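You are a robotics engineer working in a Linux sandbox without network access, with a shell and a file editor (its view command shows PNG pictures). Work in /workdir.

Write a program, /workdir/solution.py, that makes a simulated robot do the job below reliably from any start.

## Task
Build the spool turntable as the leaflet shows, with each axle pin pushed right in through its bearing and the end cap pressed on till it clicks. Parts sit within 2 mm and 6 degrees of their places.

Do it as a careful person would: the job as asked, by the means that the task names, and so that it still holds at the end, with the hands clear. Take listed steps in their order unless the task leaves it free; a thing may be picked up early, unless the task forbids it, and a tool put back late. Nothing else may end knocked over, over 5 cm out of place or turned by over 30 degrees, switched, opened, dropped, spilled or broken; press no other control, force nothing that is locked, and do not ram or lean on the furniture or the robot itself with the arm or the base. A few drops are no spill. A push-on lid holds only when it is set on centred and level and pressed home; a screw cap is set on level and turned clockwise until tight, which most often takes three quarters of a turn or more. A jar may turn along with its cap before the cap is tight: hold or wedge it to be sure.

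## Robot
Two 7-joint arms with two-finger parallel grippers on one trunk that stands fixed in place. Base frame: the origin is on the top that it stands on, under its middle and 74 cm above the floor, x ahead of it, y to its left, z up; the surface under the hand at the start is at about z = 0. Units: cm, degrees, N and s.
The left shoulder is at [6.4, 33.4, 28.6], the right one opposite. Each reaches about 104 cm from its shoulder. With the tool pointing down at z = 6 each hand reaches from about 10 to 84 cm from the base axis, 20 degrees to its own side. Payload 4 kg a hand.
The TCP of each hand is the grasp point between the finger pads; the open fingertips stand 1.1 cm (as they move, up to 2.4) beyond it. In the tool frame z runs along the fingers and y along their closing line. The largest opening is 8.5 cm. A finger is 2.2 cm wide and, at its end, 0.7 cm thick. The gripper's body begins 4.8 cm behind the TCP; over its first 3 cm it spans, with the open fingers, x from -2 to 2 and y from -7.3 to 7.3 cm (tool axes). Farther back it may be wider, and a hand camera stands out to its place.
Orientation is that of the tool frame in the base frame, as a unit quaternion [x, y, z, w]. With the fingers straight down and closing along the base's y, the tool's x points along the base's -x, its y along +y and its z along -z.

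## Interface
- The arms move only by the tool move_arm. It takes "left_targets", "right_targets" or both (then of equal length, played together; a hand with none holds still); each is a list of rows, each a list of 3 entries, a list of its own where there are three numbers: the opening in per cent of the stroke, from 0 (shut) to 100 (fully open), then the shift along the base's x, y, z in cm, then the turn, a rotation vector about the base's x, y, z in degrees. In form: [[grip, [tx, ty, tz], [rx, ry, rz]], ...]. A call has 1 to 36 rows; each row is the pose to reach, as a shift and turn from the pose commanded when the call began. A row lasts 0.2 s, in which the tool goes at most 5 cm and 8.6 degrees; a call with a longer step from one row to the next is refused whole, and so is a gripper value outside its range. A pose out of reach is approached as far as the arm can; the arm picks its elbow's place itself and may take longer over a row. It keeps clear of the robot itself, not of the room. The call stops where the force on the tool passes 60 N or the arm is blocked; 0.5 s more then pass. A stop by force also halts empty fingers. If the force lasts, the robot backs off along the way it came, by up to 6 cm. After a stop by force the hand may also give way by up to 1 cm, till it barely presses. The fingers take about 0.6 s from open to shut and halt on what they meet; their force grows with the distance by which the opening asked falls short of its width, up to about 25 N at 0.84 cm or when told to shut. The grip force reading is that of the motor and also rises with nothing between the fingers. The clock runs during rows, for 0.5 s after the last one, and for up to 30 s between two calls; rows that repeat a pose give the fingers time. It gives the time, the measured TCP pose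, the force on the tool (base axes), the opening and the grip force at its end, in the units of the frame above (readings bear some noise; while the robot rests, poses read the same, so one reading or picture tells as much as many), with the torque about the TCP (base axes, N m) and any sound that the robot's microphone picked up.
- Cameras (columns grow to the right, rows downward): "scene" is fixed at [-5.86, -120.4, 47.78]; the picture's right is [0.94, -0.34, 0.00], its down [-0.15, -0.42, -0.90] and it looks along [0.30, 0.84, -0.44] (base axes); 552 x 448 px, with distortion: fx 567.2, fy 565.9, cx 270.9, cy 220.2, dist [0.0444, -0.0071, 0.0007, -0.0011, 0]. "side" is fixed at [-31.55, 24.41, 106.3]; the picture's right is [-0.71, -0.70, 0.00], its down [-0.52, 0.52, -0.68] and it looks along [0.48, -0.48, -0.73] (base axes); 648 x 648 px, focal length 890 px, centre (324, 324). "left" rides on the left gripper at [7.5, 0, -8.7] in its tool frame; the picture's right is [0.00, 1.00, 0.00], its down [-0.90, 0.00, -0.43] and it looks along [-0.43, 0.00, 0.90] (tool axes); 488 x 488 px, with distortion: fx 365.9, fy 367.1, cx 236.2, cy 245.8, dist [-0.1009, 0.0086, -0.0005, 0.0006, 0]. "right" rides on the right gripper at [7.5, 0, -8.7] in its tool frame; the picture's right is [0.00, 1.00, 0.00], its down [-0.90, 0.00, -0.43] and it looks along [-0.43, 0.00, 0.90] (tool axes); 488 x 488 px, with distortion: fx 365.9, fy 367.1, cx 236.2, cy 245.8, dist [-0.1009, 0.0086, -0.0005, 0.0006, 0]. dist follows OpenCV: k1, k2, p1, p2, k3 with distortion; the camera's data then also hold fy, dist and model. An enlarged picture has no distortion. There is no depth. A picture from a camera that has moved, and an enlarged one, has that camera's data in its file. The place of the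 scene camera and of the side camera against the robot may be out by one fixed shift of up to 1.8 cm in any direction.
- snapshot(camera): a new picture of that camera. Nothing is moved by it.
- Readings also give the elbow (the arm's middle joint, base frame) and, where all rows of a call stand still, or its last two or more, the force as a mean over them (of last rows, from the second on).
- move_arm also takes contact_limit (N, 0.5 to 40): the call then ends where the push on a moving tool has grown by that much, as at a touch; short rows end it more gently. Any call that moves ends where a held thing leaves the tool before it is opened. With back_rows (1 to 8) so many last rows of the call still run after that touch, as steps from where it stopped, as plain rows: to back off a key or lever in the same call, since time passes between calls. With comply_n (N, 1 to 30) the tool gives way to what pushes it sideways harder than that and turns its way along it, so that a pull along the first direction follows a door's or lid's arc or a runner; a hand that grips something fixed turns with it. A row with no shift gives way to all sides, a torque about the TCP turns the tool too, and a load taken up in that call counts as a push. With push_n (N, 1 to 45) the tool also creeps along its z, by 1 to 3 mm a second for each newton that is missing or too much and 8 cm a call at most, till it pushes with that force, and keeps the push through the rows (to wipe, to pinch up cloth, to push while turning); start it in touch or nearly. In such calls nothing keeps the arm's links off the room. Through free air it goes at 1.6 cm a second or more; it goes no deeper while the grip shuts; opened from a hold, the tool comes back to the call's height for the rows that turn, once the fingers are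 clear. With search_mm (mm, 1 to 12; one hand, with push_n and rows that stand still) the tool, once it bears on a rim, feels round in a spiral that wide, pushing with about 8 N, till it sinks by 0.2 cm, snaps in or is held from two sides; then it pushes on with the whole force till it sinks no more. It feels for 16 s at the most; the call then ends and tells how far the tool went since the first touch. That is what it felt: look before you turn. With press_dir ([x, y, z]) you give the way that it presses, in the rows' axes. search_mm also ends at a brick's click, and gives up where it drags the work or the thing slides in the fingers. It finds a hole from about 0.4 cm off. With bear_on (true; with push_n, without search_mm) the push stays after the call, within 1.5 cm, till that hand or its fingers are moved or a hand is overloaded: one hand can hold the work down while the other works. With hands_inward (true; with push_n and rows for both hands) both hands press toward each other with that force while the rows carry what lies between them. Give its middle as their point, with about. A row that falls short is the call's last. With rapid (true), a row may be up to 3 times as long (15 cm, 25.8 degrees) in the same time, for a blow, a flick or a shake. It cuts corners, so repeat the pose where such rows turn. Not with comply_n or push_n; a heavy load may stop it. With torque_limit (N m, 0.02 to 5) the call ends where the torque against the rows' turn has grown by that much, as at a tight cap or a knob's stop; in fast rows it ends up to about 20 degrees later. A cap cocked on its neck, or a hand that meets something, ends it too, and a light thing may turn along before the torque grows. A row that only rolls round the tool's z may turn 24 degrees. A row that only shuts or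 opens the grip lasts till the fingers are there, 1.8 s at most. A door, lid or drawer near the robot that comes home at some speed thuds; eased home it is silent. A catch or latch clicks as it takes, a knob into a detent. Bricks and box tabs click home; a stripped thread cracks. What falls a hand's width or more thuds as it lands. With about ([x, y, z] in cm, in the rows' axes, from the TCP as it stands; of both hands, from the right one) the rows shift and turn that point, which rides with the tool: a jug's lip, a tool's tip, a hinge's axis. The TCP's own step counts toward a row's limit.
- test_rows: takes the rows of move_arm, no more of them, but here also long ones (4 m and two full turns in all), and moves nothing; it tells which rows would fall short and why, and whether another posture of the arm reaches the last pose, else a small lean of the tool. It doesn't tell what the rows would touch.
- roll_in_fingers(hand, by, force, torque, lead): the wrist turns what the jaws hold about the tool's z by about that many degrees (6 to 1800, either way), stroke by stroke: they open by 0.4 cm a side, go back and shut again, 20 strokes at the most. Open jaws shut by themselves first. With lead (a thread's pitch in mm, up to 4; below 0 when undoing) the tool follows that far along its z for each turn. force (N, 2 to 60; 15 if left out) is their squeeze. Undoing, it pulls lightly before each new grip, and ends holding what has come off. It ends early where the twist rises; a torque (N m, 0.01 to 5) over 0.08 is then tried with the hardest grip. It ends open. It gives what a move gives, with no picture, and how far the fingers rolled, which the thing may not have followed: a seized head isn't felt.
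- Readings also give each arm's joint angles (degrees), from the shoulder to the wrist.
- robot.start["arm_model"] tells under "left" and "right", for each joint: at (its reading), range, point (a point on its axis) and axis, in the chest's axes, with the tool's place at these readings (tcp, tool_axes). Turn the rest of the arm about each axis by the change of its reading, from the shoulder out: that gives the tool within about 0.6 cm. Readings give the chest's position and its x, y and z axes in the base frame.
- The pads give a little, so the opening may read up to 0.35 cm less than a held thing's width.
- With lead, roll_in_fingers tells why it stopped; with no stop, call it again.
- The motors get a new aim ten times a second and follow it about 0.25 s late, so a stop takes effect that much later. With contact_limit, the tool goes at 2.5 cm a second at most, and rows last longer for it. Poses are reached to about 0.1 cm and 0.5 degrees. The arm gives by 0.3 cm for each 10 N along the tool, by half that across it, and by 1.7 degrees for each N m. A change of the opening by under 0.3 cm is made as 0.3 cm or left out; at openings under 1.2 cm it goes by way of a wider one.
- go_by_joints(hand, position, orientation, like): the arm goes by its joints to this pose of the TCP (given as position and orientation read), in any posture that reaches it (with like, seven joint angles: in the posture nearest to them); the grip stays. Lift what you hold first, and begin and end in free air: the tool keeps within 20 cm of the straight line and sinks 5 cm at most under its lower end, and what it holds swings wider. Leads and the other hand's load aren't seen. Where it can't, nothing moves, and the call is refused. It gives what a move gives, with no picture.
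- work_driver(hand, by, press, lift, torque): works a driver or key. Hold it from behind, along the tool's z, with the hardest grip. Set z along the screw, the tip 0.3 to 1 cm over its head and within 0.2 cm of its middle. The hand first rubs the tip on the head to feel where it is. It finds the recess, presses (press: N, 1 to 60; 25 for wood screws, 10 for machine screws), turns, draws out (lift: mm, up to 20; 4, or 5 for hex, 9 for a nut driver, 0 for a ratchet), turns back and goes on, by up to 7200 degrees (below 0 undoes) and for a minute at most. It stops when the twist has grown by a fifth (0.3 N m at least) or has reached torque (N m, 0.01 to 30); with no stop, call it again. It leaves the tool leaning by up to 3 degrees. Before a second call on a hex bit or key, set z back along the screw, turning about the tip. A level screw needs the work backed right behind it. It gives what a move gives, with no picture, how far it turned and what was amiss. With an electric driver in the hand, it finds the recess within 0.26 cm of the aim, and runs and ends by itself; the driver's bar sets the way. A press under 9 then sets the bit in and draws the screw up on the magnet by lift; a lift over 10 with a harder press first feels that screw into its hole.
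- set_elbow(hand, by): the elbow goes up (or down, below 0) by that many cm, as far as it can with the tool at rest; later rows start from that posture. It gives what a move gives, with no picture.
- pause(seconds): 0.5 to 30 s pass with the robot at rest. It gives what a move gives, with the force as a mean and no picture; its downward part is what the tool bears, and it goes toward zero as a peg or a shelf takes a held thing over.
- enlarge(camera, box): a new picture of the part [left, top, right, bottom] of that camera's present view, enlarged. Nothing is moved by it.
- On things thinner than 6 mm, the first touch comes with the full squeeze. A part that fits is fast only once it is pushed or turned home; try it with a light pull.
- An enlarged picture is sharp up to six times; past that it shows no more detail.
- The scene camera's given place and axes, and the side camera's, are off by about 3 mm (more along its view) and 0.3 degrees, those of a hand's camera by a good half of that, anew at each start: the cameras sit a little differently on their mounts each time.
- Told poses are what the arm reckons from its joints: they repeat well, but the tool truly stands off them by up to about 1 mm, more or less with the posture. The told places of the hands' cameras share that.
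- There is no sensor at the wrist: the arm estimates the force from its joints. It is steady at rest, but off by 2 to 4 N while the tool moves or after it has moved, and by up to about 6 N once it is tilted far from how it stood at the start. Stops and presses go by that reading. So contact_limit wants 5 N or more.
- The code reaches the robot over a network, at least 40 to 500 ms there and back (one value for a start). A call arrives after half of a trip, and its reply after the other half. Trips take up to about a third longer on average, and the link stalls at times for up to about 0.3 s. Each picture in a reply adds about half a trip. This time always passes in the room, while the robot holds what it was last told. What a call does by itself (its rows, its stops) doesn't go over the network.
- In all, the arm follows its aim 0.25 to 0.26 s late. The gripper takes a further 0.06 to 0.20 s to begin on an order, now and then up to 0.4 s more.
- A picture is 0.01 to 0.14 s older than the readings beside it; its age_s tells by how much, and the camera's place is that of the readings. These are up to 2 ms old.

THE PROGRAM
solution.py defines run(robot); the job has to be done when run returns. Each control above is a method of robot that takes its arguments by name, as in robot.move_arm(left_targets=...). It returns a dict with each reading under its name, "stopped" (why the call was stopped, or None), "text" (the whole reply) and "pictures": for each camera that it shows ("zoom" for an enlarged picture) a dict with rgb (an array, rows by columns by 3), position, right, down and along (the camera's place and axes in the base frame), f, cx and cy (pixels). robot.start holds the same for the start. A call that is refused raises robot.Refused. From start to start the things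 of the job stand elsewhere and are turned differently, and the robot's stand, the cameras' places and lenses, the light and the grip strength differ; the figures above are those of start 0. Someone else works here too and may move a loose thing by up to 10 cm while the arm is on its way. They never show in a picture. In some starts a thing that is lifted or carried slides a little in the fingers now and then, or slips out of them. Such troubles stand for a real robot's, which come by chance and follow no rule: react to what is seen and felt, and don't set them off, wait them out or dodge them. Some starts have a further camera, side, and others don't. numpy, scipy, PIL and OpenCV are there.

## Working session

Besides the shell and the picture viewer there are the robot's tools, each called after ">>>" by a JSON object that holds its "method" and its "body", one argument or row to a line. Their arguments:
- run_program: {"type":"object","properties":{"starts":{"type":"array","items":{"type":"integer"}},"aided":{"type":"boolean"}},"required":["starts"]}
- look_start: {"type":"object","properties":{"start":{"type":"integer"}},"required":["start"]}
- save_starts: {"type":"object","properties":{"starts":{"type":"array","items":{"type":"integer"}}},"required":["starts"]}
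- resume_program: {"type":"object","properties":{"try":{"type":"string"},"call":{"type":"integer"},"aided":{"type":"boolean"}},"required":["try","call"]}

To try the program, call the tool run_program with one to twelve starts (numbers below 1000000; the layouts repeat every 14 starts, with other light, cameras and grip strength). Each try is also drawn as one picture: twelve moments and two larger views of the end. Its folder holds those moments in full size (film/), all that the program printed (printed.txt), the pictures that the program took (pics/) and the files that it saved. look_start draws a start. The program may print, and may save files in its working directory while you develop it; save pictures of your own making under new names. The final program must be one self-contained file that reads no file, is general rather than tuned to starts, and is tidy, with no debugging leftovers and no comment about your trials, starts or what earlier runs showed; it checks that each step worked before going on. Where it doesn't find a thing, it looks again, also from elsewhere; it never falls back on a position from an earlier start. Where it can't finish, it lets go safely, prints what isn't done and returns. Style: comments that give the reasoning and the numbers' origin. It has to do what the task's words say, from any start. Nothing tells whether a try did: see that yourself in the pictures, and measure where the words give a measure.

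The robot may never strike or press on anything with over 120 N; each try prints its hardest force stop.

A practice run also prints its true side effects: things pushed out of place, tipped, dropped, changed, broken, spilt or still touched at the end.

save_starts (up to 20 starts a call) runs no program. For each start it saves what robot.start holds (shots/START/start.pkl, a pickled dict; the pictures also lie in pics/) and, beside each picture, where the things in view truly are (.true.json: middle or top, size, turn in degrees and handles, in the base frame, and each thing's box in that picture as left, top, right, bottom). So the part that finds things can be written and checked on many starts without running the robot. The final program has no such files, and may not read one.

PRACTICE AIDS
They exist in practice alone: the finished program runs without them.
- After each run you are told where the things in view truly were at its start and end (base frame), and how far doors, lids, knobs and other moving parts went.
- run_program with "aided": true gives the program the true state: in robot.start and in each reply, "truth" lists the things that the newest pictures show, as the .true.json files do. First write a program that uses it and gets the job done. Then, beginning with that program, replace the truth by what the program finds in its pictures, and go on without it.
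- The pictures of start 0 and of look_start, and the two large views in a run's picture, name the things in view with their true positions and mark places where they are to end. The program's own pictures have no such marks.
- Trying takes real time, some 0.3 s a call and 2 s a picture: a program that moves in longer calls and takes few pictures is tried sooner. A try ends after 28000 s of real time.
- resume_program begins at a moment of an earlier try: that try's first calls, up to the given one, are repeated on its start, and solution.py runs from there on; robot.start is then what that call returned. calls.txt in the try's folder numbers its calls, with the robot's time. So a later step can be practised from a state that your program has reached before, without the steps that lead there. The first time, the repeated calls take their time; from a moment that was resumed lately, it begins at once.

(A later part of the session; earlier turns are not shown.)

>>> {"method": "run_program", "body": {
  "starts": [0,1,2,3,4,6,7,8,9,10,11,13],
  "aided": true
}}

```text
start 0: the program ran to its end; ended at 21 s after 14 calls; force stops 0; side effects: none; picture: runs/017_start0/film.png
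truly, at the start (base frame, cm): turntable base middle [24.8, -51.1, 3.0], turned -139.0 degrees; ball bearing middle [28.9, -24.8, 1.5], turned 0.0 degrees; axle pin middle [18.9, -33.8, 0.7], turned -141.0 degrees; ball bearing middle [28.9, -28.8, 1.5], turned 0.0 degrees; axle pin middle [19.1, -29.1, 0.7], turned -175.0 degrees; ball bearing middle [28.9, -32.8, 1.5], turned 0.0 degrees; axle pin middle [18.8, -18.4, 0.7], turned -166.0 degrees; ball bearing middle [29.0, -21.4, 1.6], turned -90.0 degrees; platter middle [37.1, -73.6, 1.1], turned 112.0 degrees; end cap middle [10.5, -63.4, 0.8], turned -25.0 degrees; leaflet middle [48.1, -38.3, 13.3], turned -88.0 degrees; leaflet middle [48.9, 17.0, 13.3], turned -90.0 degrees; clamp nut middle [25.3, 15.6, 7.0], turned -90.0 degrees; clogged hot end middle [20.9, -0.1, 1.5], turned -90.0 degrees; fan shroud middle [22.8, 17.0, 5.0], turned -90.0 degrees
truly, at the end (base frame, cm): turntable base middle [24.8, -51.1, 3.0], turned -139.0 degrees; ball bearing middle [28.9, -24.8, 1.5], turned 0.0 degrees; axle pin middle [18.9, -33.8, 0.7], turned -141.0 degrees; ball bearing middle [28.9, -28.8, 1.5], turned 0.0 degrees; axle pin middle [19.1, -29.1, 0.7], turned -175.0 degrees; ball bearing middle [28.9, -32.8, 1.5], turned 0.0 degrees; axle pin middle [18.8, -18.4, 0.7], turned -166.0 degrees; ball bearing middle [29.0, -21.4, 1.6], turned -90.0 degrees; platter middle [37.1, -73.6, 1.1], turned 112.0 degrees; end cap middle [10.5, -63.4, 0.8], turned -25.0 degrees; leaflet middle [48.9, 17.0, 13.3], turned -90.0 degrees; clamp nut middle [25.3, 15.6, 7.0], turned -90.0 degrees; fan shroud middle [22.8, 17.0, 5.0], turned -90.0 degrees; new hot end middle [20.9, 17.0, 4.4], turned -90.0 degrees; clogged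 hot end middle [20.9, -0.1, 1.5], turned -90.0 degrees
Traceback (most recent call last):
  File "solution.py", line 1584, in run
    try: _run(Spy(robot))
         ~~~~^^^^^^^^^^^^
  File "solution.py", line 1591, in _run
    job = Job(robot); job.survey()
                      ~~~~~~~~~~^^
  File "solution.py", line 1566, in outer
    try: r = inner(self, *a, **k)
             ~~~~~^^^^^^^^^^^^^^^
  File "solution.py", line 1200, in survey
    pictures += self.sweep(offset)
                ~~~~~~~~~~^^^^^^^^
  File "solution.py", line 1140, in sweep
    if self.travel(arm, self.survey_pose(arm, bearing + offset, spin)):
       ~~~~~~~~~~~^^^^^^^^^^^^^^^^^^^^^^^^^^^^^^^^^^^^^^^^^^^^^^^^^^^^
  File "solution.py", line 1071, in travel
    self.park(other)
    ~~~~~~~~~^^^^^^^
  File "solution.py", line 1065, in park
    raise Setback(f'the {arm.name} hand cannot get out of the way')
<run_path>.Setback: the left hand cannot get out of the way

calls 14 t 20.4 pics 2 cpu 1

start 1: the program ran to its end; ended at 21 s after 14 calls; force stops 0; side effects: none; picture: runs/017_start1/film.png
truly, at the start (base frame, cm): turntable base middle [28.0, -30.8, 3.0], turned 118.0 degrees; ball bearing middle [28.9, -9.8, 1.5], turned 0.0 degrees; axle pin middle [17.6, -18.2, 0.7], turned 146.0 degrees; ball bearing middle [28.9, -13.8, 1.5], turned 0.0 degrees; axle pin middle [1.5, -21.8, 0.7], turned 151.0 degrees; ball bearing middle [28.9, -17.8, 1.5], turned 0.0 degrees; axle pin middle [6.9, -13.7, 0.7], turned -153.0 degrees; ball bearing middle [29.0, -6.4, 1.6], turned -90.0 degrees; platter middle [28.9, -49.6, 1.1], turned -12.0 degrees; end cap middle [16.5, -56.6, 0.8], turned 154.0 degrees; leaflet middle [49.5, -36.9, 13.3], turned -90.0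 degrees; leaflet middle [48.9, 32.0, 13.3], turned -90.0 degrees
truly, at the end (base frame, cm): turntable base middle [28.0, -30.8, 3.0], turned 118.0 degrees; ball bearing middle [28.9, -9.8, 1.5], turned 0.0 degrees; axle pin middle [17.6, -18.2, 0.7], turned 146.0 degrees; ball bearing middle [28.9, -13.8, 1.5], turned 0.0 degrees; axle pin middle [1.5, -21.8, 0.7], turned 151.0 degrees; ball bearing middle [28.9, -17.8, 1.5], turned 0.0 degrees; axle pin middle [6.9, -13.7, 0.7], turned -153.0 degrees; ball bearing middle [29.0, -6.4, 1.6], turned -90.0 degrees; platter middle [28.9, -49.6, 1.1], turned -12.0 degrees; end cap middle [16.5, -56.6, 0.8], turned 154.0 degrees; clogged hot end middle [20.9, 14.9, 1.5], turned -90.0 degrees; leaflet middle [48.9, 32.0, 13.3], turned -90.0 degrees; clamp nut middle [25.3, 30.6, 7.0], turned -90.0 degrees; fan shroud middle [22.8, 32.0, 5.0], turned -90.0 degrees; new hot end middle [20.9, 32.0, 4.4], turned -90.0 degrees
Traceback (most recent call last):
  File "solution.py", line 1584, in run
    try: _run(Spy(robot))
         ~~~~^^^^^^^^^^^^
  File "solution.py", line 1591, in _run
    job = Job(robot); job.survey()
                      ~~~~~~~~~~^^
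  File "solution.py", line 1566, in outer
    try: r = inner(self, *a, **k)
             ~~~~~^^^^^^^^^^^^^^^
  File "solution.py", line 1200, in survey
    pictures += self.sweep(offset)
                ~~~~~~~~~~^^^^^^^^
  File "solution.py", line 1140, in sweep
    if self.travel(arm, self.survey_pose(arm, bearing + offset, spin)):
       ~~~~~~~~~~~^^^^^^^^^^^^^^^^^^^^^^^^^^^^^^^^^^^^^^^^^^^^^^^^^^^^
  File "solution.py", line 1071, in travel
    self.park(other)
    ~~~~~~~~~^^^^^^^
  File "solution.py", line 1065, in park
    raise Setback(f'the {arm.name} hand cannot get out of the way')
<run_path>.Setback: the left hand cannot get out of the way

calls 14 t 21.0 pics 2 cpu 1

start 2: the program ran to its end; ended at 20 s after 14 calls; force stops 0; side effects: none; picture: runs/017_start2/film.png
truly, at the start (base frame, cm): turntable base middle [25.7, -22.5, 3.0], turned 112.0 degrees; ball bearing middle [28.9, -4.8, 1.5], turned 0.0 degrees; axle pin middle [11.8, -15.6, 0.7], turned -155.0 degrees; ball bearing middle [28.9, -8.8, 1.5], turned 0.0 degrees; axle pin middle [1.0, -17.5, 0.7], turned -141.0 degrees; ball bearing middle [28.9, -12.8, 1.5], turned 0.0 degrees; axle pin middle [17.4, -0.4, 0.7], turned 165.0 degrees; ball bearing middle [29.0, -1.4, 1.6], turned -90.0 degrees; platter middle [15.2, -52.8, 1.1], turned -169.0 degrees; end cap middle [12.8, -26.8, 0.8], turned -71.0 degrees; leaflet middle [49.4, -30.3, 13.3], turned -85.0 degrees
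truly, at the end (base frame, cm): turntable base middle [25.7, -22.5, 3.0], turned 112.0 degrees; ball bearing middle [28.9, -4.8, 1.5], turned 0.0 degrees; axle pin middle [11.8, -15.6, 0.7], turned -155.0 degrees; ball bearing middle [28.9, -8.8, 1.5], turned 0.0 degrees; axle pin middle [1.0, -17.5, 0.7], turned -141.0 degrees; ball bearing middle [28.9, -12.8, 1.5], turned 0.0 degrees; axle pin middle [17.4, -0.4, 0.7], turned 165.0 degrees; ball bearing middle [29.0, -1.4, 1.6], turned -90.0 degrees; platter middle [15.2, -52.8, 1.1], turned -169.0 degrees; end cap middle [12.8, -26.8, 0.8], turned -71.0 degrees; clogged hot end middle [20.9, 19.9, 1.5], turned -90.0 degrees; leaflet middle [48.9, 37.0, 13.3], turned -90.0 degrees
Traceback (most recent call last):
  File "solution.py", line 1584, in run
    try: _run(Spy(robot))
         ~~~~^^^^^^^^^^^^
  File "solution.py", line 1591, in _run
    job = Job(robot); job.survey()
                      ~~~~~~~~~~^^
  File "solution.py", line 1566, in outer
    try: r = inner(self, *a, **k)
             ~~~~~^^^^^^^^^^^^^^^
  File "solution.py", line 1200, in survey
    pictures += self.sweep(offset)
                ~~~~~~~~~~^^^^^^^^
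  File "solution.py", line 1140, in sweep
    if self.travel(arm, self.survey_pose(arm, bearing + offset, spin)):
       ~~~~~~~~~~~^^^^^^^^^^^^^^^^^^^^^^^^^^^^^^^^^^^^^^^^^^^^^^^^^^^^
  File "solution.py", line 1071, in travel
    self.park(other)
    ~~~~~~~~~^^^^^^^
  File "solution.py", line 1065, in park
    raise Setback(f'the {arm.name} hand cannot get out of the way')
<run_path>.Setback: the left hand cannot get out of the way

calls 14 t 20.4 pics 2 cpu 1

start 3: the program ran to its end; ended at 21 s after 14 calls; force stops 0; side effects: none; picture: runs/017_start3/film.png
truly, at the start (base frame, cm): turntable base middle [22.1, -37.1, 3.0], turned -15.0 degrees; ball bearing middle [28.9, -9.8, 1.5], turned 0.0 degrees; axle pin middle [22.6, -26.7, 0.7], turned -170.0 degrees; ball bearing middle [28.9, -13.8, 1.5], turned 0.0 degrees; axle pin middle [16.1, -21.9, 0.7], turned -173.0 degrees; ball bearing middle [28.9, -17.8, 1.5], turned 0.0 degrees; axle pin middle [7.8, -14.3, 0.7], turned -137.0 degrees; ball bearing middle [29.0, -6.4, 1.6], turned -90.0 degrees; platter middle [27.2, -57.4, 1.1], turned -48.0 degrees; leaflet middle [51.0, -32.1, 13.3], turned -88.0 degrees; clogged hot end middle [20.9, 14.9, 1.5], turned -90.0 degrees; leaflet middle [48.9, 32.0, 13.3], turned -90.0 degrees
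truly, at the end (base frame, cm): turntable base middle [22.1, -37.1, 3.0], turned -15.0 degrees; ball bearing middle [28.9, -9.8, 1.5], turned 0.0 degrees; axle pin middle [22.6, -26.7, 0.7], turned -170.0 degrees; ball bearing middle [28.9, -13.8, 1.5], turned 0.0 degrees; axle pin middle [16.1, -21.9, 0.7], turned -173.0 degrees; ball bearing middle [28.9, -17.8, 1.5], turned 0.0 degrees; axle pin middle [7.8, -14.3, 0.7], turned -137.0 degrees; ball bearing middle [29.0, -6.4, 1.6], turned -90.0 degrees; platter middle [27.2, -57.4, 1.1], turned -48.0 degrees; end cap middle [6.8, -41.4, 0.8], turned -143.0 degrees; clogged hot end middle [20.9, 14.9, 1.5], turned -90.0 degrees; leaflet middle [48.9, 32.0, 13.3], turned -90.0 degrees; fan shroud middle [22.8, 32.0, 5.0], turned -90.0 degrees
Traceback (most recent call last):
  File "solution.py", line 1584, in run
    try: _run(Spy(robot))
         ~~~~^^^^^^^^^^^^
  File "solution.py", line 1591, in _run
    job = Job(robot); job.survey()
                      ~~~~~~~~~~^^
  File "solution.py", line 1566, in outer
    try: r = inner(self, *a, **k)
             ~~~~~^^^^^^^^^^^^^^^
  File "solution.py", line 1200, in survey
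    pictures += self.sweep(offset)
                ~~~~~~~~~~^^^^^^^^
  File "solution.py", line 1140, in sweep
    if self.travel(arm, self.survey_pose(arm, bearing + offset, spin)):
       ~~~~~~~~~~~^^^^^^^^^^^^^^^^^^^^^^^^^^^^^^^^^^^^^^^^^^^^^^^^^^^^
  File "solution.py", line 1071, in travel
    self.park(other)
    ~~~~~~~~~^^^^^^^
  File "solution.py", line 1065, in park
    raise Setback(f'the {arm.name} hand cannot get out of the way')
<run_path>.Setback: the left hand cannot get out of the way

calls 14 t 21.0 pics 2 cpu 1

start 4: the program ran to its end; ended at 20 s after 14 calls; force stops 0; side effects: none; picture: runs/017_start4/film.png
truly, at the start (base frame, cm): turntable base middle [19.6, -27.1, 3.0], turned -78.0 degrees; ball bearing middle [28.9, -4.8, 1.5], turned 0.0 degrees; axle pin middle [8.4, -17.3, 0.7], turned -148.0 degrees; ball bearing middle [28.9, -8.8, 1.5], turned 0.0 degrees; axle pin middle [14.0, -8.9, 0.7], turned 156.0 degrees; ball bearing middle [28.9, -12.8, 1.5], turned 0.0 degrees; axle pin middle [23.9, 1.6, 0.7], turned -164.0 degrees; ball bearing middle [29.0, -1.4, 1.6], turned -90.0 degrees; platter middle [21.3, -48.4, 1.1], turned 4.0 degrees; end cap middle [9.4, -42.3, 0.8], turned 134.0 degrees; leaflet middle [48.6, -21.5, 13.3], turned -89.0 degrees; clogged hot end middle [20.9, 19.9, 1.5], turned -90.0 degrees; clamp nut middle [25.3, 35.6, 7.0], turned -90.0 degrees; leaflet middle [48.9, 37.0, 13.3], turned -90.0 degrees
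truly, at the end (base frame, cm): turntable base middle [19.6, -27.1, 3.0], turned -78.0 degrees; ball bearing middle [28.9, -4.8, 1.5], turned 0.0 degrees; axle pin middle [8.4, -17.3, 0.7], turned -148.0 degrees; ball bearing middle [28.9, -8.8, 1.5], turned 0.0 degrees; axle pin middle [14.0, -8.9, 0.7], turned 156.0 degrees; ball bearing middle [28.9, -12.8, 1.5], turned 0.0 degrees; axle pin middle [23.9, 1.6, 0.7], turned -164.0 degrees; ball bearing middle [29.0, -1.4, 1.6], turned -90.0 degrees; platter middle [21.3, -48.4, 1.1], turned 4.0 degrees; end cap middle [9.4, -42.3, 0.8], turned 134.0 degrees; leaflet middle [48.6, -21.5, 13.3], turned -89.0 degrees; clogged hot end middle [20.9, 19.9, 1.5], turned -90.0 degrees; leaflet middle [48.9, 37.0, 13.3], turned -90.0 degrees; clamp nut middle [25.3, 35.6, 7.0], turned -90.0 degrees; fan shroud middle [22.8, 37.0, 5.0], turned -90.0 degrees
Traceback (most recent call last):
  File "solution.py", line 1584, in run
    try: _run(Spy(robot))
         ~~~~^^^^^^^^^^^^
  File "solution.py", line 1591, in _run
    job = Job(robot); job.survey()
                      ~~~~~~~~~~^^
  File "solution.py", line 1566, in outer
    try: r = inner(self, *a, **k)
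             ~~~~~^^^^^^^^^^^^^^^
  File "solution.py", line 1200, in survey
    pictures += self.sweep(offset)
                ~~~~~~~~~~^^^^^^^^
  File "solution.py", line 1140, in sweep
    if self.travel(arm, self.survey_pose(arm, bearing + offset, spin)):
       ~~~~~~~~~~~^^^^^^^^^^^^^^^^^^^^^^^^^^^^^^^^^^^^^^^^^^^^^^^^^^^^
  File "solution.py", line 1071, in travel
    self.park(other)
    ~~~~~~~~~^^^^^^^
  File "solution.py", line 1065, in park
    raise Setback(f'the {arm.name} hand cannot get out of the way')
<run_path>.Setback: the left hand cannot get out of the way

calls 14 t 19.8 pics 2 cpu 1

start 6: the program ran to its end; ended at 20 s after 14 calls; force stops 0; side effects: none; picture: runs/017_start6/film.png
truly, at the start (base frame, cm): turntable base middle [22.7, -26.1, 3.0], turned 170.0 degrees; ball bearing middle [23.9, 0.2, 1.5], turned 0.0 degrees; axle pin middle [11.5, -22.9, 0.7], turned -154.0 degrees; ball bearing middle [23.9, -3.8, 1.5], turned 0.0 degrees; axle pin middle [14.9, -2.2, 0.7], turned -157.0 degrees; ball bearing middle [23.9, -7.8, 1.5], turned 0.0 degrees; axle pin middle [6.1, 6.1, 0.7], turned -158.0 degrees; ball bearing middle [24.0, 3.6, 1.6], turned -90.0 degrees; platter middle [23.3, -46.2, 1.1], turned 106.0 degrees; end cap middle [-0.9, -23.7, 0.8], turned 13.0 degrees; leaflet middle [44.7, -24.3, 13.3], turned -86.0 degrees
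truly, at the end (base frame, cm): turntable base middle [22.7, -26.1, 3.0], turned 170.0 degrees; ball bearing middle [23.9, 0.2, 1.5], turned 0.0 degrees; axle pin middle [11.5, -22.9, 0.7], turned -154.0 degrees; ball bearing middle [23.9, -3.8, 1.5], turned 0.0 degrees; axle pin middle [14.9, -2.2, 0.7], turned -157.0 degrees; ball bearing middle [23.9, -7.8, 1.5], turned 0.0 degrees; axle pin middle [6.1, 6.1, 0.7], turned -158.0 degrees; ball bearing middle [24.0, 3.6, 1.6], turned -90.0 degrees; platter middle [23.3, -46.2, 1.1], turned 106.0 degrees; end cap middle [-0.9, -23.7, 0.8], turned 13.0 degrees; leaflet middle [44.7, -24.3, 13.3], turned -86.0 degrees; clogged hot end middle [15.9, 24.9, 1.5], turned -90.0 degrees; leaflet middle [43.9, 42.0, 13.3], turned -90.0 degrees
Traceback (most recent call last):
  File "solution.py", line 1584, in run
    try: _run(Spy(robot))
         ~~~~^^^^^^^^^^^^
  File "solution.py", line 1591, in _run
    job = Job(robot); job.survey()
                      ~~~~~~~~~~^^
  File "solution.py", line 1566, in outer
    try: r = inner(self, *a, **k)
             ~~~~~^^^^^^^^^^^^^^^
  File "solution.py", line 1200, in survey
    pictures += self.sweep(offset)
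                ~~~~~~~~~~^^^^^^^^
  File "solution.py", line 1140, in sweep
    if self.travel(arm, self.survey_pose(arm, bearing + offset, spin)):
       ~~~~~~~~~~~^^^^^^^^^^^^^^^^^^^^^^^^^^^^^^^^^^^^^^^^^^^^^^^^^^^^
  File "solution.py", line 1071, in travel
    self.park(other)
    ~~~~~~~~~^^^^^^^
  File "solution.py", line 1065, in park
    raise Setback(f'the {arm.name} hand cannot get out of the way')
<run_path>.Setback: the left hand cannot get out of the way

calls 14 t 20.3 pics 2 cpu 1

start 7: the program ran to its end; ended at 23 s after 14 calls; force stops 0; side effects: none; picture: runs/017_start7/film.png
truly, at the start (base frame, cm): turntable base middle [27.8, -32.8, 3.0], turned 109.0 degrees; ball bearing middle [28.9, -4.8, 1.5], turned 0.0 degrees; axle pin middle [8.2, -13.7, 0.7], turned 146.0 degrees; ball bearing middle [28.9, -8.8, 1.5], turned 0.0 degrees; axle pin middle [1.2, -14.9, 0.7], turned 180.0 degrees; ball bearing middle [28.9, -12.8, 1.5], turned 0.0 degrees; axle pin middle [11.2, -7.8, 0.7], turned 161.0 degrees; ball bearing middle [29.0, -1.4, 1.6], turned -90.0 degrees; platter middle [17.7, -52.0, 1.1], turned -180.0 degrees; end cap middle [11.3, -24.0, 0.8], turned -166.0 degrees; leaflet middle [50.6, -17.3, 13.3], turned -91.0 degrees
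truly, at the end (base frame, cm): turntable base middle [27.8, -32.8, 3.0], turned 109.0 degrees; ball bearing middle [28.9, -4.8, 1.5], turned 0.0 degrees; axle pin middle [8.2, -13.7, 0.7], turned 146.0 degrees; ball bearing middle [28.9, -8.8, 1.5], turned 0.0 degrees; axle pin middle [1.2, -14.9, 0.7], turned 180.0 degrees; ball bearing middle [28.9, -12.8, 1.5], turned 0.0 degrees; axle pin middle [11.2, -7.8, 0.7], turned 161.0 degrees; ball bearing middle [29.0, -1.4, 1.6], turned -90.0 degrees; platter middle [17.7, -52.0, 1.1], turned -180.0 degrees; end cap middle [11.3, -24.0, 0.8], turned -166.0 degrees; leaflet middle [50.6, -17.3, 13.3], turned -91.0 degrees; clogged hot end middle [20.9, 19.9, 1.5], turned -90.0 degrees; leaflet middle [48.9, 37.0, 13.3], turned -90.0 degrees
Traceback (most recent call last):
  File "solution.py", line 1584, in run
    try: _run(Spy(robot))
         ~~~~^^^^^^^^^^^^
  File "solution.py", line 1591, in _run
    job = Job(robot); job.survey()
                      ~~~~~~~~~~^^
  File "solution.py", line 1566, in outer
    try: r = inner(self, *a, **k)
             ~~~~~^^^^^^^^^^^^^^^
  File "solution.py", line 1200, in survey
    pictures += self.sweep(offset)
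                ~~~~~~~~~~^^^^^^^^
  File "solution.py", line 1140, in sweep
    if self.travel(arm, self.survey_pose(arm, bearing + offset, spin)):
       ~~~~~~~~~~~^^^^^^^^^^^^^^^^^^^^^^^^^^^^^^^^^^^^^^^^^^^^^^^^^^^^
  File "solution.py", line 1071, in travel
    self.park(other)
    ~~~~~~~~~^^^^^^^
  File "solution.py", line 1065, in park
    raise Setback(f'the {arm.name} hand cannot get out of the way')
<run_path>.Setback: the left hand cannot get out of the way

calls 14 t 22.4 pics 2 cpu 1

start 8: the program ran to its end; ended at 22 s after 14 calls; force stops 0; side effects: none; picture: runs/017_start8/film.png
truly, at the start (base frame, cm): turntable base middle [25.0, -21.3, 3.0], turned 7.0 degrees; ball bearing middle [28.9, 0.2, 1.5], turned 0.0 degrees; axle pin middle [20.7, -10.4, 0.7], turned -164.0 degrees; ball bearing middle [28.9, -3.8, 1.5], turned 0.0 degrees; axle pin middle [6.0, -11.1, 0.7], turned 165.0 degrees; ball bearing middle [28.9, -7.8, 1.5], turned 0.0 degrees; axle pin middle [17.1, -3.8, 0.7], turned 166.0 degrees; ball bearing middle [29.0, 3.6, 1.6], turned -90.0 degrees; platter middle [26.8, -42.8, 1.1], turned 174.0 degrees; end cap middle [16.3, -45.7, 0.8], turned 170.0 degrees; leaflet middle [49.4, -17.5, 13.3], turned -96.0 degrees
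truly, at the end (base frame, cm): turntable base middle [25.0, -21.3, 3.0], turned 7.0 degrees; ball bearing middle [28.9, 0.2, 1.5], turned 0.0 degrees; axle pin middle [20.7, -10.4, 0.7], turned -164.0 degrees; ball bearing middle [28.9, -3.8, 1.5], turned 0.0 degrees; axle pin middle [6.0, -11.1, 0.7], turned 165.0 degrees; ball bearing middle [28.9, -7.8, 1.5], turned 0.0 degrees; axle pin middle [17.1, -3.8, 0.7], turned 166.0 degrees; ball bearing middle [29.0, 3.6, 1.6], turned -90.0 degrees; platter middle [26.8, -42.8, 1.1], turned 174.0 degrees; end cap middle [16.3, -45.7, 0.8], turned 170.0 degrees; leaflet middle [49.4, -17.5, 13.3], turned -96.0 degrees; clogged hot end middle [20.9, 24.9, 1.5], turned -90.0 degrees; leaflet middle [48.9, 42.0, 13.3], turned -90.0 degrees
Traceback (most recent call last):
  File "solution.py", line 1584, in run
    try: _run(Spy(robot))
         ~~~~^^^^^^^^^^^^
  File "solution.py", line 1591, in _run
    job = Job(robot); job.survey()
                      ~~~~~~~~~~^^
  File "solution.py", line 1566, in outer
    try: r = inner(self, *a, **k)
             ~~~~~^^^^^^^^^^^^^^^
  File "solution.py", line 1200, in survey
    pictures += self.sweep(offset)
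                ~~~~~~~~~~^^^^^^^^
  File "solution.py", line 1140, in sweep
    if self.travel(arm, self.survey_pose(arm, bearing + offset, spin)):
       ~~~~~~~~~~~^^^^^^^^^^^^^^^^^^^^^^^^^^^^^^^^^^^^^^^^^^^^^^^^^^^^
  File "solution.py", line 1071, in travel
    self.park(other)
    ~~~~~~~~~^^^^^^^
  File "solution.py", line 1065, in park
    raise Setback(f'the {arm.name} hand cannot get out of the way')
<run_path>.Setback: the left hand cannot get out of the way

calls 14 t 21.4 pics 2 cpu 1

start 9: the program ran to its end; ended at 22 s after 14 calls; force stops 0; side effects: none; picture: runs/017_start9/film.png
truly, at the start (base frame, cm): turntable base middle [28.4, -39.8, 3.0], turned 145.0 degrees; ball bearing middle [28.9, -14.8, 1.5], turned 0.0 degrees; axle pin middle [15.8, -32.4, 0.7], turned 156.0 degrees; ball bearing middle [28.9, -18.8, 1.5], turned 0.0 degrees; axle pin middle [19.0, -24.9, 0.7], turned -170.0 degrees; ball bearing middle [28.9, -22.8, 1.5], turned 0.0 degrees; axle pin middle [13.0, -12.7, 0.7], turned -165.0 degrees; ball bearing middle [29.0, -11.4, 1.6], turned -90.0 degrees; platter middle [6.1, -62.6, 1.1], turned 17.0 degrees; end cap middle [15.1, -45.2, 0.8], turned 122.0 degrees; leaflet middle [50.1, -35.3, 13.3], turned -93.0 degrees; leaflet middle [48.9, 27.0, 13.3], turned -90.0 degrees; clogged hot end middle [20.9, 9.9, 1.5], turned -90.0 degrees
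truly, at the end (base frame, cm): turntable base middle [28.4, -39.8, 3.0], turned 145.0 degrees; ball bearing middle [28.9, -14.8, 1.5], turned 0.0 degrees; axle pin middle [15.8, -32.4, 0.7], turned 156.0 degrees; ball bearing middle [28.9, -18.8, 1.5], turned 0.0 degrees; axle pin middle [19.0, -24.9, 0.7], turned -170.0 degrees; ball bearing middle [28.9, -22.8, 1.5], turned 0.0 degrees; axle pin middle [13.0, -12.7, 0.7], turned -165.0 degrees; ball bearing middle [29.0, -11.4, 1.6], turned -90.0 degrees; platter middle [6.1, -62.6, 1.1], turned 17.0 degrees; end cap middle [15.1, -45.2, 0.8], turned 122.0 degrees; leaflet middle [48.9, 27.0, 13.3], turned -90.0 degrees; clamp nut middle [25.3, 25.6, 7.0], turned -90.0 degrees; clogged hot end middle [20.9, 9.9, 1.5], turned -90.0 degrees; fan shroud middle [22.8, 27.0, 5.0], turned -90.0 degrees
Traceback (most recent call last):
  File "solution.py", line 1584, in run
    try: _run(Spy(robot))
         ~~~~^^^^^^^^^^^^
  File "solution.py", line 1591, in _run
    job = Job(robot); job.survey()
                      ~~~~~~~~~~^^
  File "solution.py", line 1566, in outer
    try: r = inner(self, *a, **k)
             ~~~~~^^^^^^^^^^^^^^^
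  File "solution.py", line 1200, in survey
    pictures += self.sweep(offset)
                ~~~~~~~~~~^^^^^^^^
  File "solution.py", line 1140, in sweep
    if self.travel(arm, self.survey_pose(arm, bearing + offset, spin)):
       ~~~~~~~~~~~^^^^^^^^^^^^^^^^^^^^^^^^^^^^^^^^^^^^^^^^^^^^^^^^^^^^
  File "solution.py", line 1071, in travel
    self.park(other)
    ~~~~~~~~~^^^^^^^
  File "solution.py", line 1065, in park
    raise Setback(f'the {arm.name} hand cannot get out of the way')
<run_path>.Setback: the left hand cannot get out of the way

calls 14 t 21.2 pics 2 cpu 1

start 10: the program ran to its end; ended at 21 s after 14 calls; force stops 0; side effects: none; picture: runs/017_start10/film.png
truly, at the start (base frame, cm): turntable base middle [22.6, -44.0, 3.0], turned 3.0 degrees; ball bearing middle [28.9, -14.8, 1.5], turned 0.0 degrees; axle pin middle [23.4, -23.9, 0.7], turned -175.0 degrees; ball bearing middle [28.9, -18.8, 1.5], turned 0.0 degrees; axle pin middle [9.0, -21.2, 0.7], turned 152.0 degrees; ball bearing middle [28.9, -22.8, 1.5], turned 0.0 degrees; axle pin middle [3.6, -14.8, 0.7], turned -163.0 degrees; ball bearing middle [29.0, -11.4, 1.6], turned -90.0 degrees; platter middle [28.4, -62.0, 1.1], turned -24.0 degrees; end cap middle [4.3, -55.3, 0.8], turned -172.0 degrees; leaflet middle [50.1, -35.7, 13.3], turned -86.0 degrees; leaflet middle [48.9, 27.0, 13.3], turned -90.0 degrees
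truly, at the end (base frame, cm): turntable base middle [22.6, -44.0, 3.0], turned 3.0 degrees; ball bearing middle [28.9, -14.8, 1.5], turned 0.0 degrees; axle pin middle [23.4, -23.9, 0.7], turned -175.0 degrees; ball bearing middle [28.9, -18.8, 1.5], turned 0.0 degrees; axle pin middle [9.0, -21.2, 0.7], turned 152.0 degrees; ball bearing middle [28.9, -22.8, 1.5], turned 0.0 degrees; axle pin middle [3.6, -14.8, 0.7], turned -163.0 degrees; ball bearing middle [29.0, -11.4, 1.6], turned -90.0 degrees; platter middle [28.4, -62.0, 1.1], turned -24.0 degrees; end cap middle [4.3, -55.3, 0.8], turned -172.0 degrees; leaflet middle [48.9, 27.0, 13.3], turned -90.0 degrees; clamp nut middle [25.3, 25.6, 7.0], turned -90.0 degrees; clogged hot end middle [20.9, 9.9, 1.5], turned -90.0 degrees; fan shroud middle [22.8, 27.0, 5.0], turned -90.0 degrees
Traceback (most recent call last):
  File "solution.py", line 1584, in run
    try: _run(Spy(robot))
         ~~~~^^^^^^^^^^^^
  File "solution.py", line 1591, in _run
    job = Job(robot); job.survey()
                      ~~~~~~~~~~^^
  File "solution.py", line 1566, in outer
    try: r = inner(self, *a, **k)
             ~~~~~^^^^^^^^^^^^^^^
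  File "solution.py", line 1200, in survey
    pictures += self.sweep(offset)
                ~~~~~~~~~~^^^^^^^^
  File "solution.py", line 1140, in sweep
    if self.travel(arm, self.survey_pose(arm, bearing + offset, spin)):
       ~~~~~~~~~~~^^^^^^^^^^^^^^^^^^^^^^^^^^^^^^^^^^^^^^^^^^^^^^^^^^^^
  File "solution.py", line 1071, in travel
    self.park(other)
    ~~~~~~~~~^^^^^^^
  File "solution.py", line 1065, in park
    raise Setback(f'the {arm.name} hand cannot get out of the way')
<run_path>.Setback: the left hand cannot get out of the way

calls 14 t 20.6 pics 2 cpu 1

start 11: the program ran to its end; ended at 21 s after 14 calls; force stops 0; side effects: none; picture: runs/017_start11/film.png
truly, at the start (base frame, cm): turntable base middle [21.6, -29.7, 3.0], turned 56.0 degrees; ball bearing middle [28.9, -4.8, 1.5], turned 0.0 degrees; axle pin middle [12.2, -13.6, 0.7], turned 154.0 degrees; ball bearing middle [28.9, -8.8, 1.5], turned 0.0 degrees; axle pin middle [22.1, -17.9, 0.7], turned 163.0 degrees; ball bearing middle [28.9, -12.8, 1.5], turned 0.0 degrees; axle pin middle [22.5, -11.4, 0.7], turned -140.0 degrees; ball bearing middle [29.0, -1.4, 1.6], turned -90.0 degrees; platter middle [14.6, -53.2, 1.1], turned -21.0 degrees; end cap middle [-0.3, -21.5, 0.8], turned -46.0 degrees; leaflet middle [46.9, -25.2, 13.3], turned -90.0 degrees
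truly, at the end (base frame, cm): turntable base middle [21.6, -29.7, 3.0], turned 56.0 degrees; ball bearing middle [28.9, -4.8, 1.5], turned 0.0 degrees; axle pin middle [12.2, -13.6, 0.7], turned 154.0 degrees; ball bearing middle [28.9, -8.8, 1.5], turned 0.0 degrees; axle pin middle [22.1, -17.9, 0.7], turned 163.0 degrees; ball bearing middle [28.9, -12.8, 1.5], turned 0.0 degrees; axle pin middle [22.5, -11.4, 0.7], turned -140.0 degrees; ball bearing middle [29.0, -1.4, 1.6], turned -90.0 degrees; platter middle [14.6, -53.2, 1.1], turned -21.0 degrees; end cap middle [-0.3, -21.5, 0.8], turned -46.0 degrees; clogged hot end middle [20.9, 19.9, 1.5], turned -90.0 degrees; leaflet middle [46.9, -25.2, 13.3], turned -90.0 degrees; leaflet middle [48.9, 37.0, 13.3], turned -90.0 degrees
Traceback (most recent call last):
  File "solution.py", line 1584, in run
    try: _run(Spy(robot))
         ~~~~^^^^^^^^^^^^
  File "solution.py", line 1591, in _run
    job = Job(robot); job.survey()
                      ~~~~~~~~~~^^
  File "solution.py", line 1566, in outer
    try: r = inner(self, *a, **k)
             ~~~~~^^^^^^^^^^^^^^^
  File "solution.py", line 1200, in survey
    pictures += self.sweep(offset)
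                ~~~~~~~~~~^^^^^^^^
  File "solution.py", line 1140, in sweep
    if self.travel(arm, self.survey_pose(arm, bearing + offset, spin)):
       ~~~~~~~~~~~^^^^^^^^^^^^^^^^^^^^^^^^^^^^^^^^^^^^^^^^^^^^^^^^^^^^
  File "solution.py", line 1071, in travel
    self.park(other)
    ~~~~~~~~~^^^^^^^
  File "solution.py", line 1065, in park
    raise Setback(f'the {arm.name} hand cannot get out of the way')
<run_path>.Setback: the left hand cannot get out of the way

calls 14 t 20.7 pics 2 cpu 1

start 13: the program ran to its end; ended at 21 s after 14 calls; force stops 0; side effects: none; picture: runs/017_start13/film.png
truly, at the start (base frame, cm): turntable base middle [22.3, -39.5, 3.0], turned -72.0 degrees; ball bearing middle [28.9, -14.8, 1.5], turned 0.0 degrees; axle pin middle [11.0, -26.4, 0.7], turned 168.0 degrees; ball bearing middle [28.9, -18.8, 1.5], turned 0.0 degrees; axle pin middle [18.8, -27.0, 0.7], turned 179.0 degrees; ball bearing middle [28.9, -22.8, 1.5], turned 0.0 degrees; axle pin middle [19.5, -20.0, 0.7], turned 177.0 degrees; ball bearing middle [29.0, -11.4, 1.6], turned -90.0 degrees; platter middle [17.9, -58.9, 1.1], turned 108.0 degrees; end cap middle [6.5, -44.6, 0.8], turned 145.0 degrees; leaflet middle [50.8, -33.9, 13.3], turned -88.0 degrees; clogged hot end middle [20.9, 9.9, 1.5], turned -90.0 degrees; leaflet middle [48.9, 27.0, 13.3], turned -90.0 degrees
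truly, at the end (base frame, cm): turntable base middle [22.3, -39.5, 3.0], turned -72.0 degrees; ball bearing middle [28.9, -14.8, 1.5], turned 0.0 degrees; axle pin middle [11.0, -26.4, 0.7], turned 168.0 degrees; ball bearing middle [28.9, -18.8, 1.5], turned 0.0 degrees; axle pin middle [18.8, -27.0, 0.7], turned 179.0 degrees; ball bearing middle [28.9, -22.8, 1.5], turned 0.0 degrees; axle pin middle [19.5, -20.0, 0.7], turned 177.0 degrees; ball bearing middle [29.0, -11.4, 1.6], turned -90.0 degrees; platter middle [17.9, -58.9, 1.1], turned 108.0 degrees; end cap middle [6.5, -44.6, 0.8], turned 145.0 degrees; leaflet middle [48.9, 27.0, 13.3], turned -90.0 degrees; clamp nut middle [25.3, 25.6, 7.0], turned -90.0 degrees; clogged hot end middle [20.9, 9.9, 1.5], turned -90.0 degrees; fan shroud middle [22.8, 27.0, 5.0], turned -90.0 degrees
Traceback (most recent call last):
  File "solution.py", line 1584, in run
    try: _run(Spy(robot))
         ~~~~^^^^^^^^^^^^
  File "solution.py", line 1591, in _run
    job = Job(robot); job.survey()
                      ~~~~~~~~~~^^
  File "solution.py", line 1566, in outer
    try: r = inner(self, *a, **k)
             ~~~~~^^^^^^^^^^^^^^^
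  File "solution.py", line 1200, in survey
    pictures += self.sweep(offset)
                ~~~~~~~~~~^^^^^^^^
  File "solution.py", line 1140, in sweep
    if self.travel(arm, self.survey_pose(arm, bearing + offset, spin)):
       ~~~~~~~~~~~^^^^^^^^^^^^^^^^^^^^^^^^^^^^^^^^^^^^^^^^^^^^^^^^^^^^
  File "solution.py", line 1071, in travel
    self.park(other)
    ~~~~~~~~~^^^^^^^
  File "solution.py", line 1065, in park
    raise Setback(f'the {arm.name} hand cannot get out of the way')
<run_path>.Setback: the left hand cannot get out of the way

calls 14 t 20.5 pics 2 cpu 1
```

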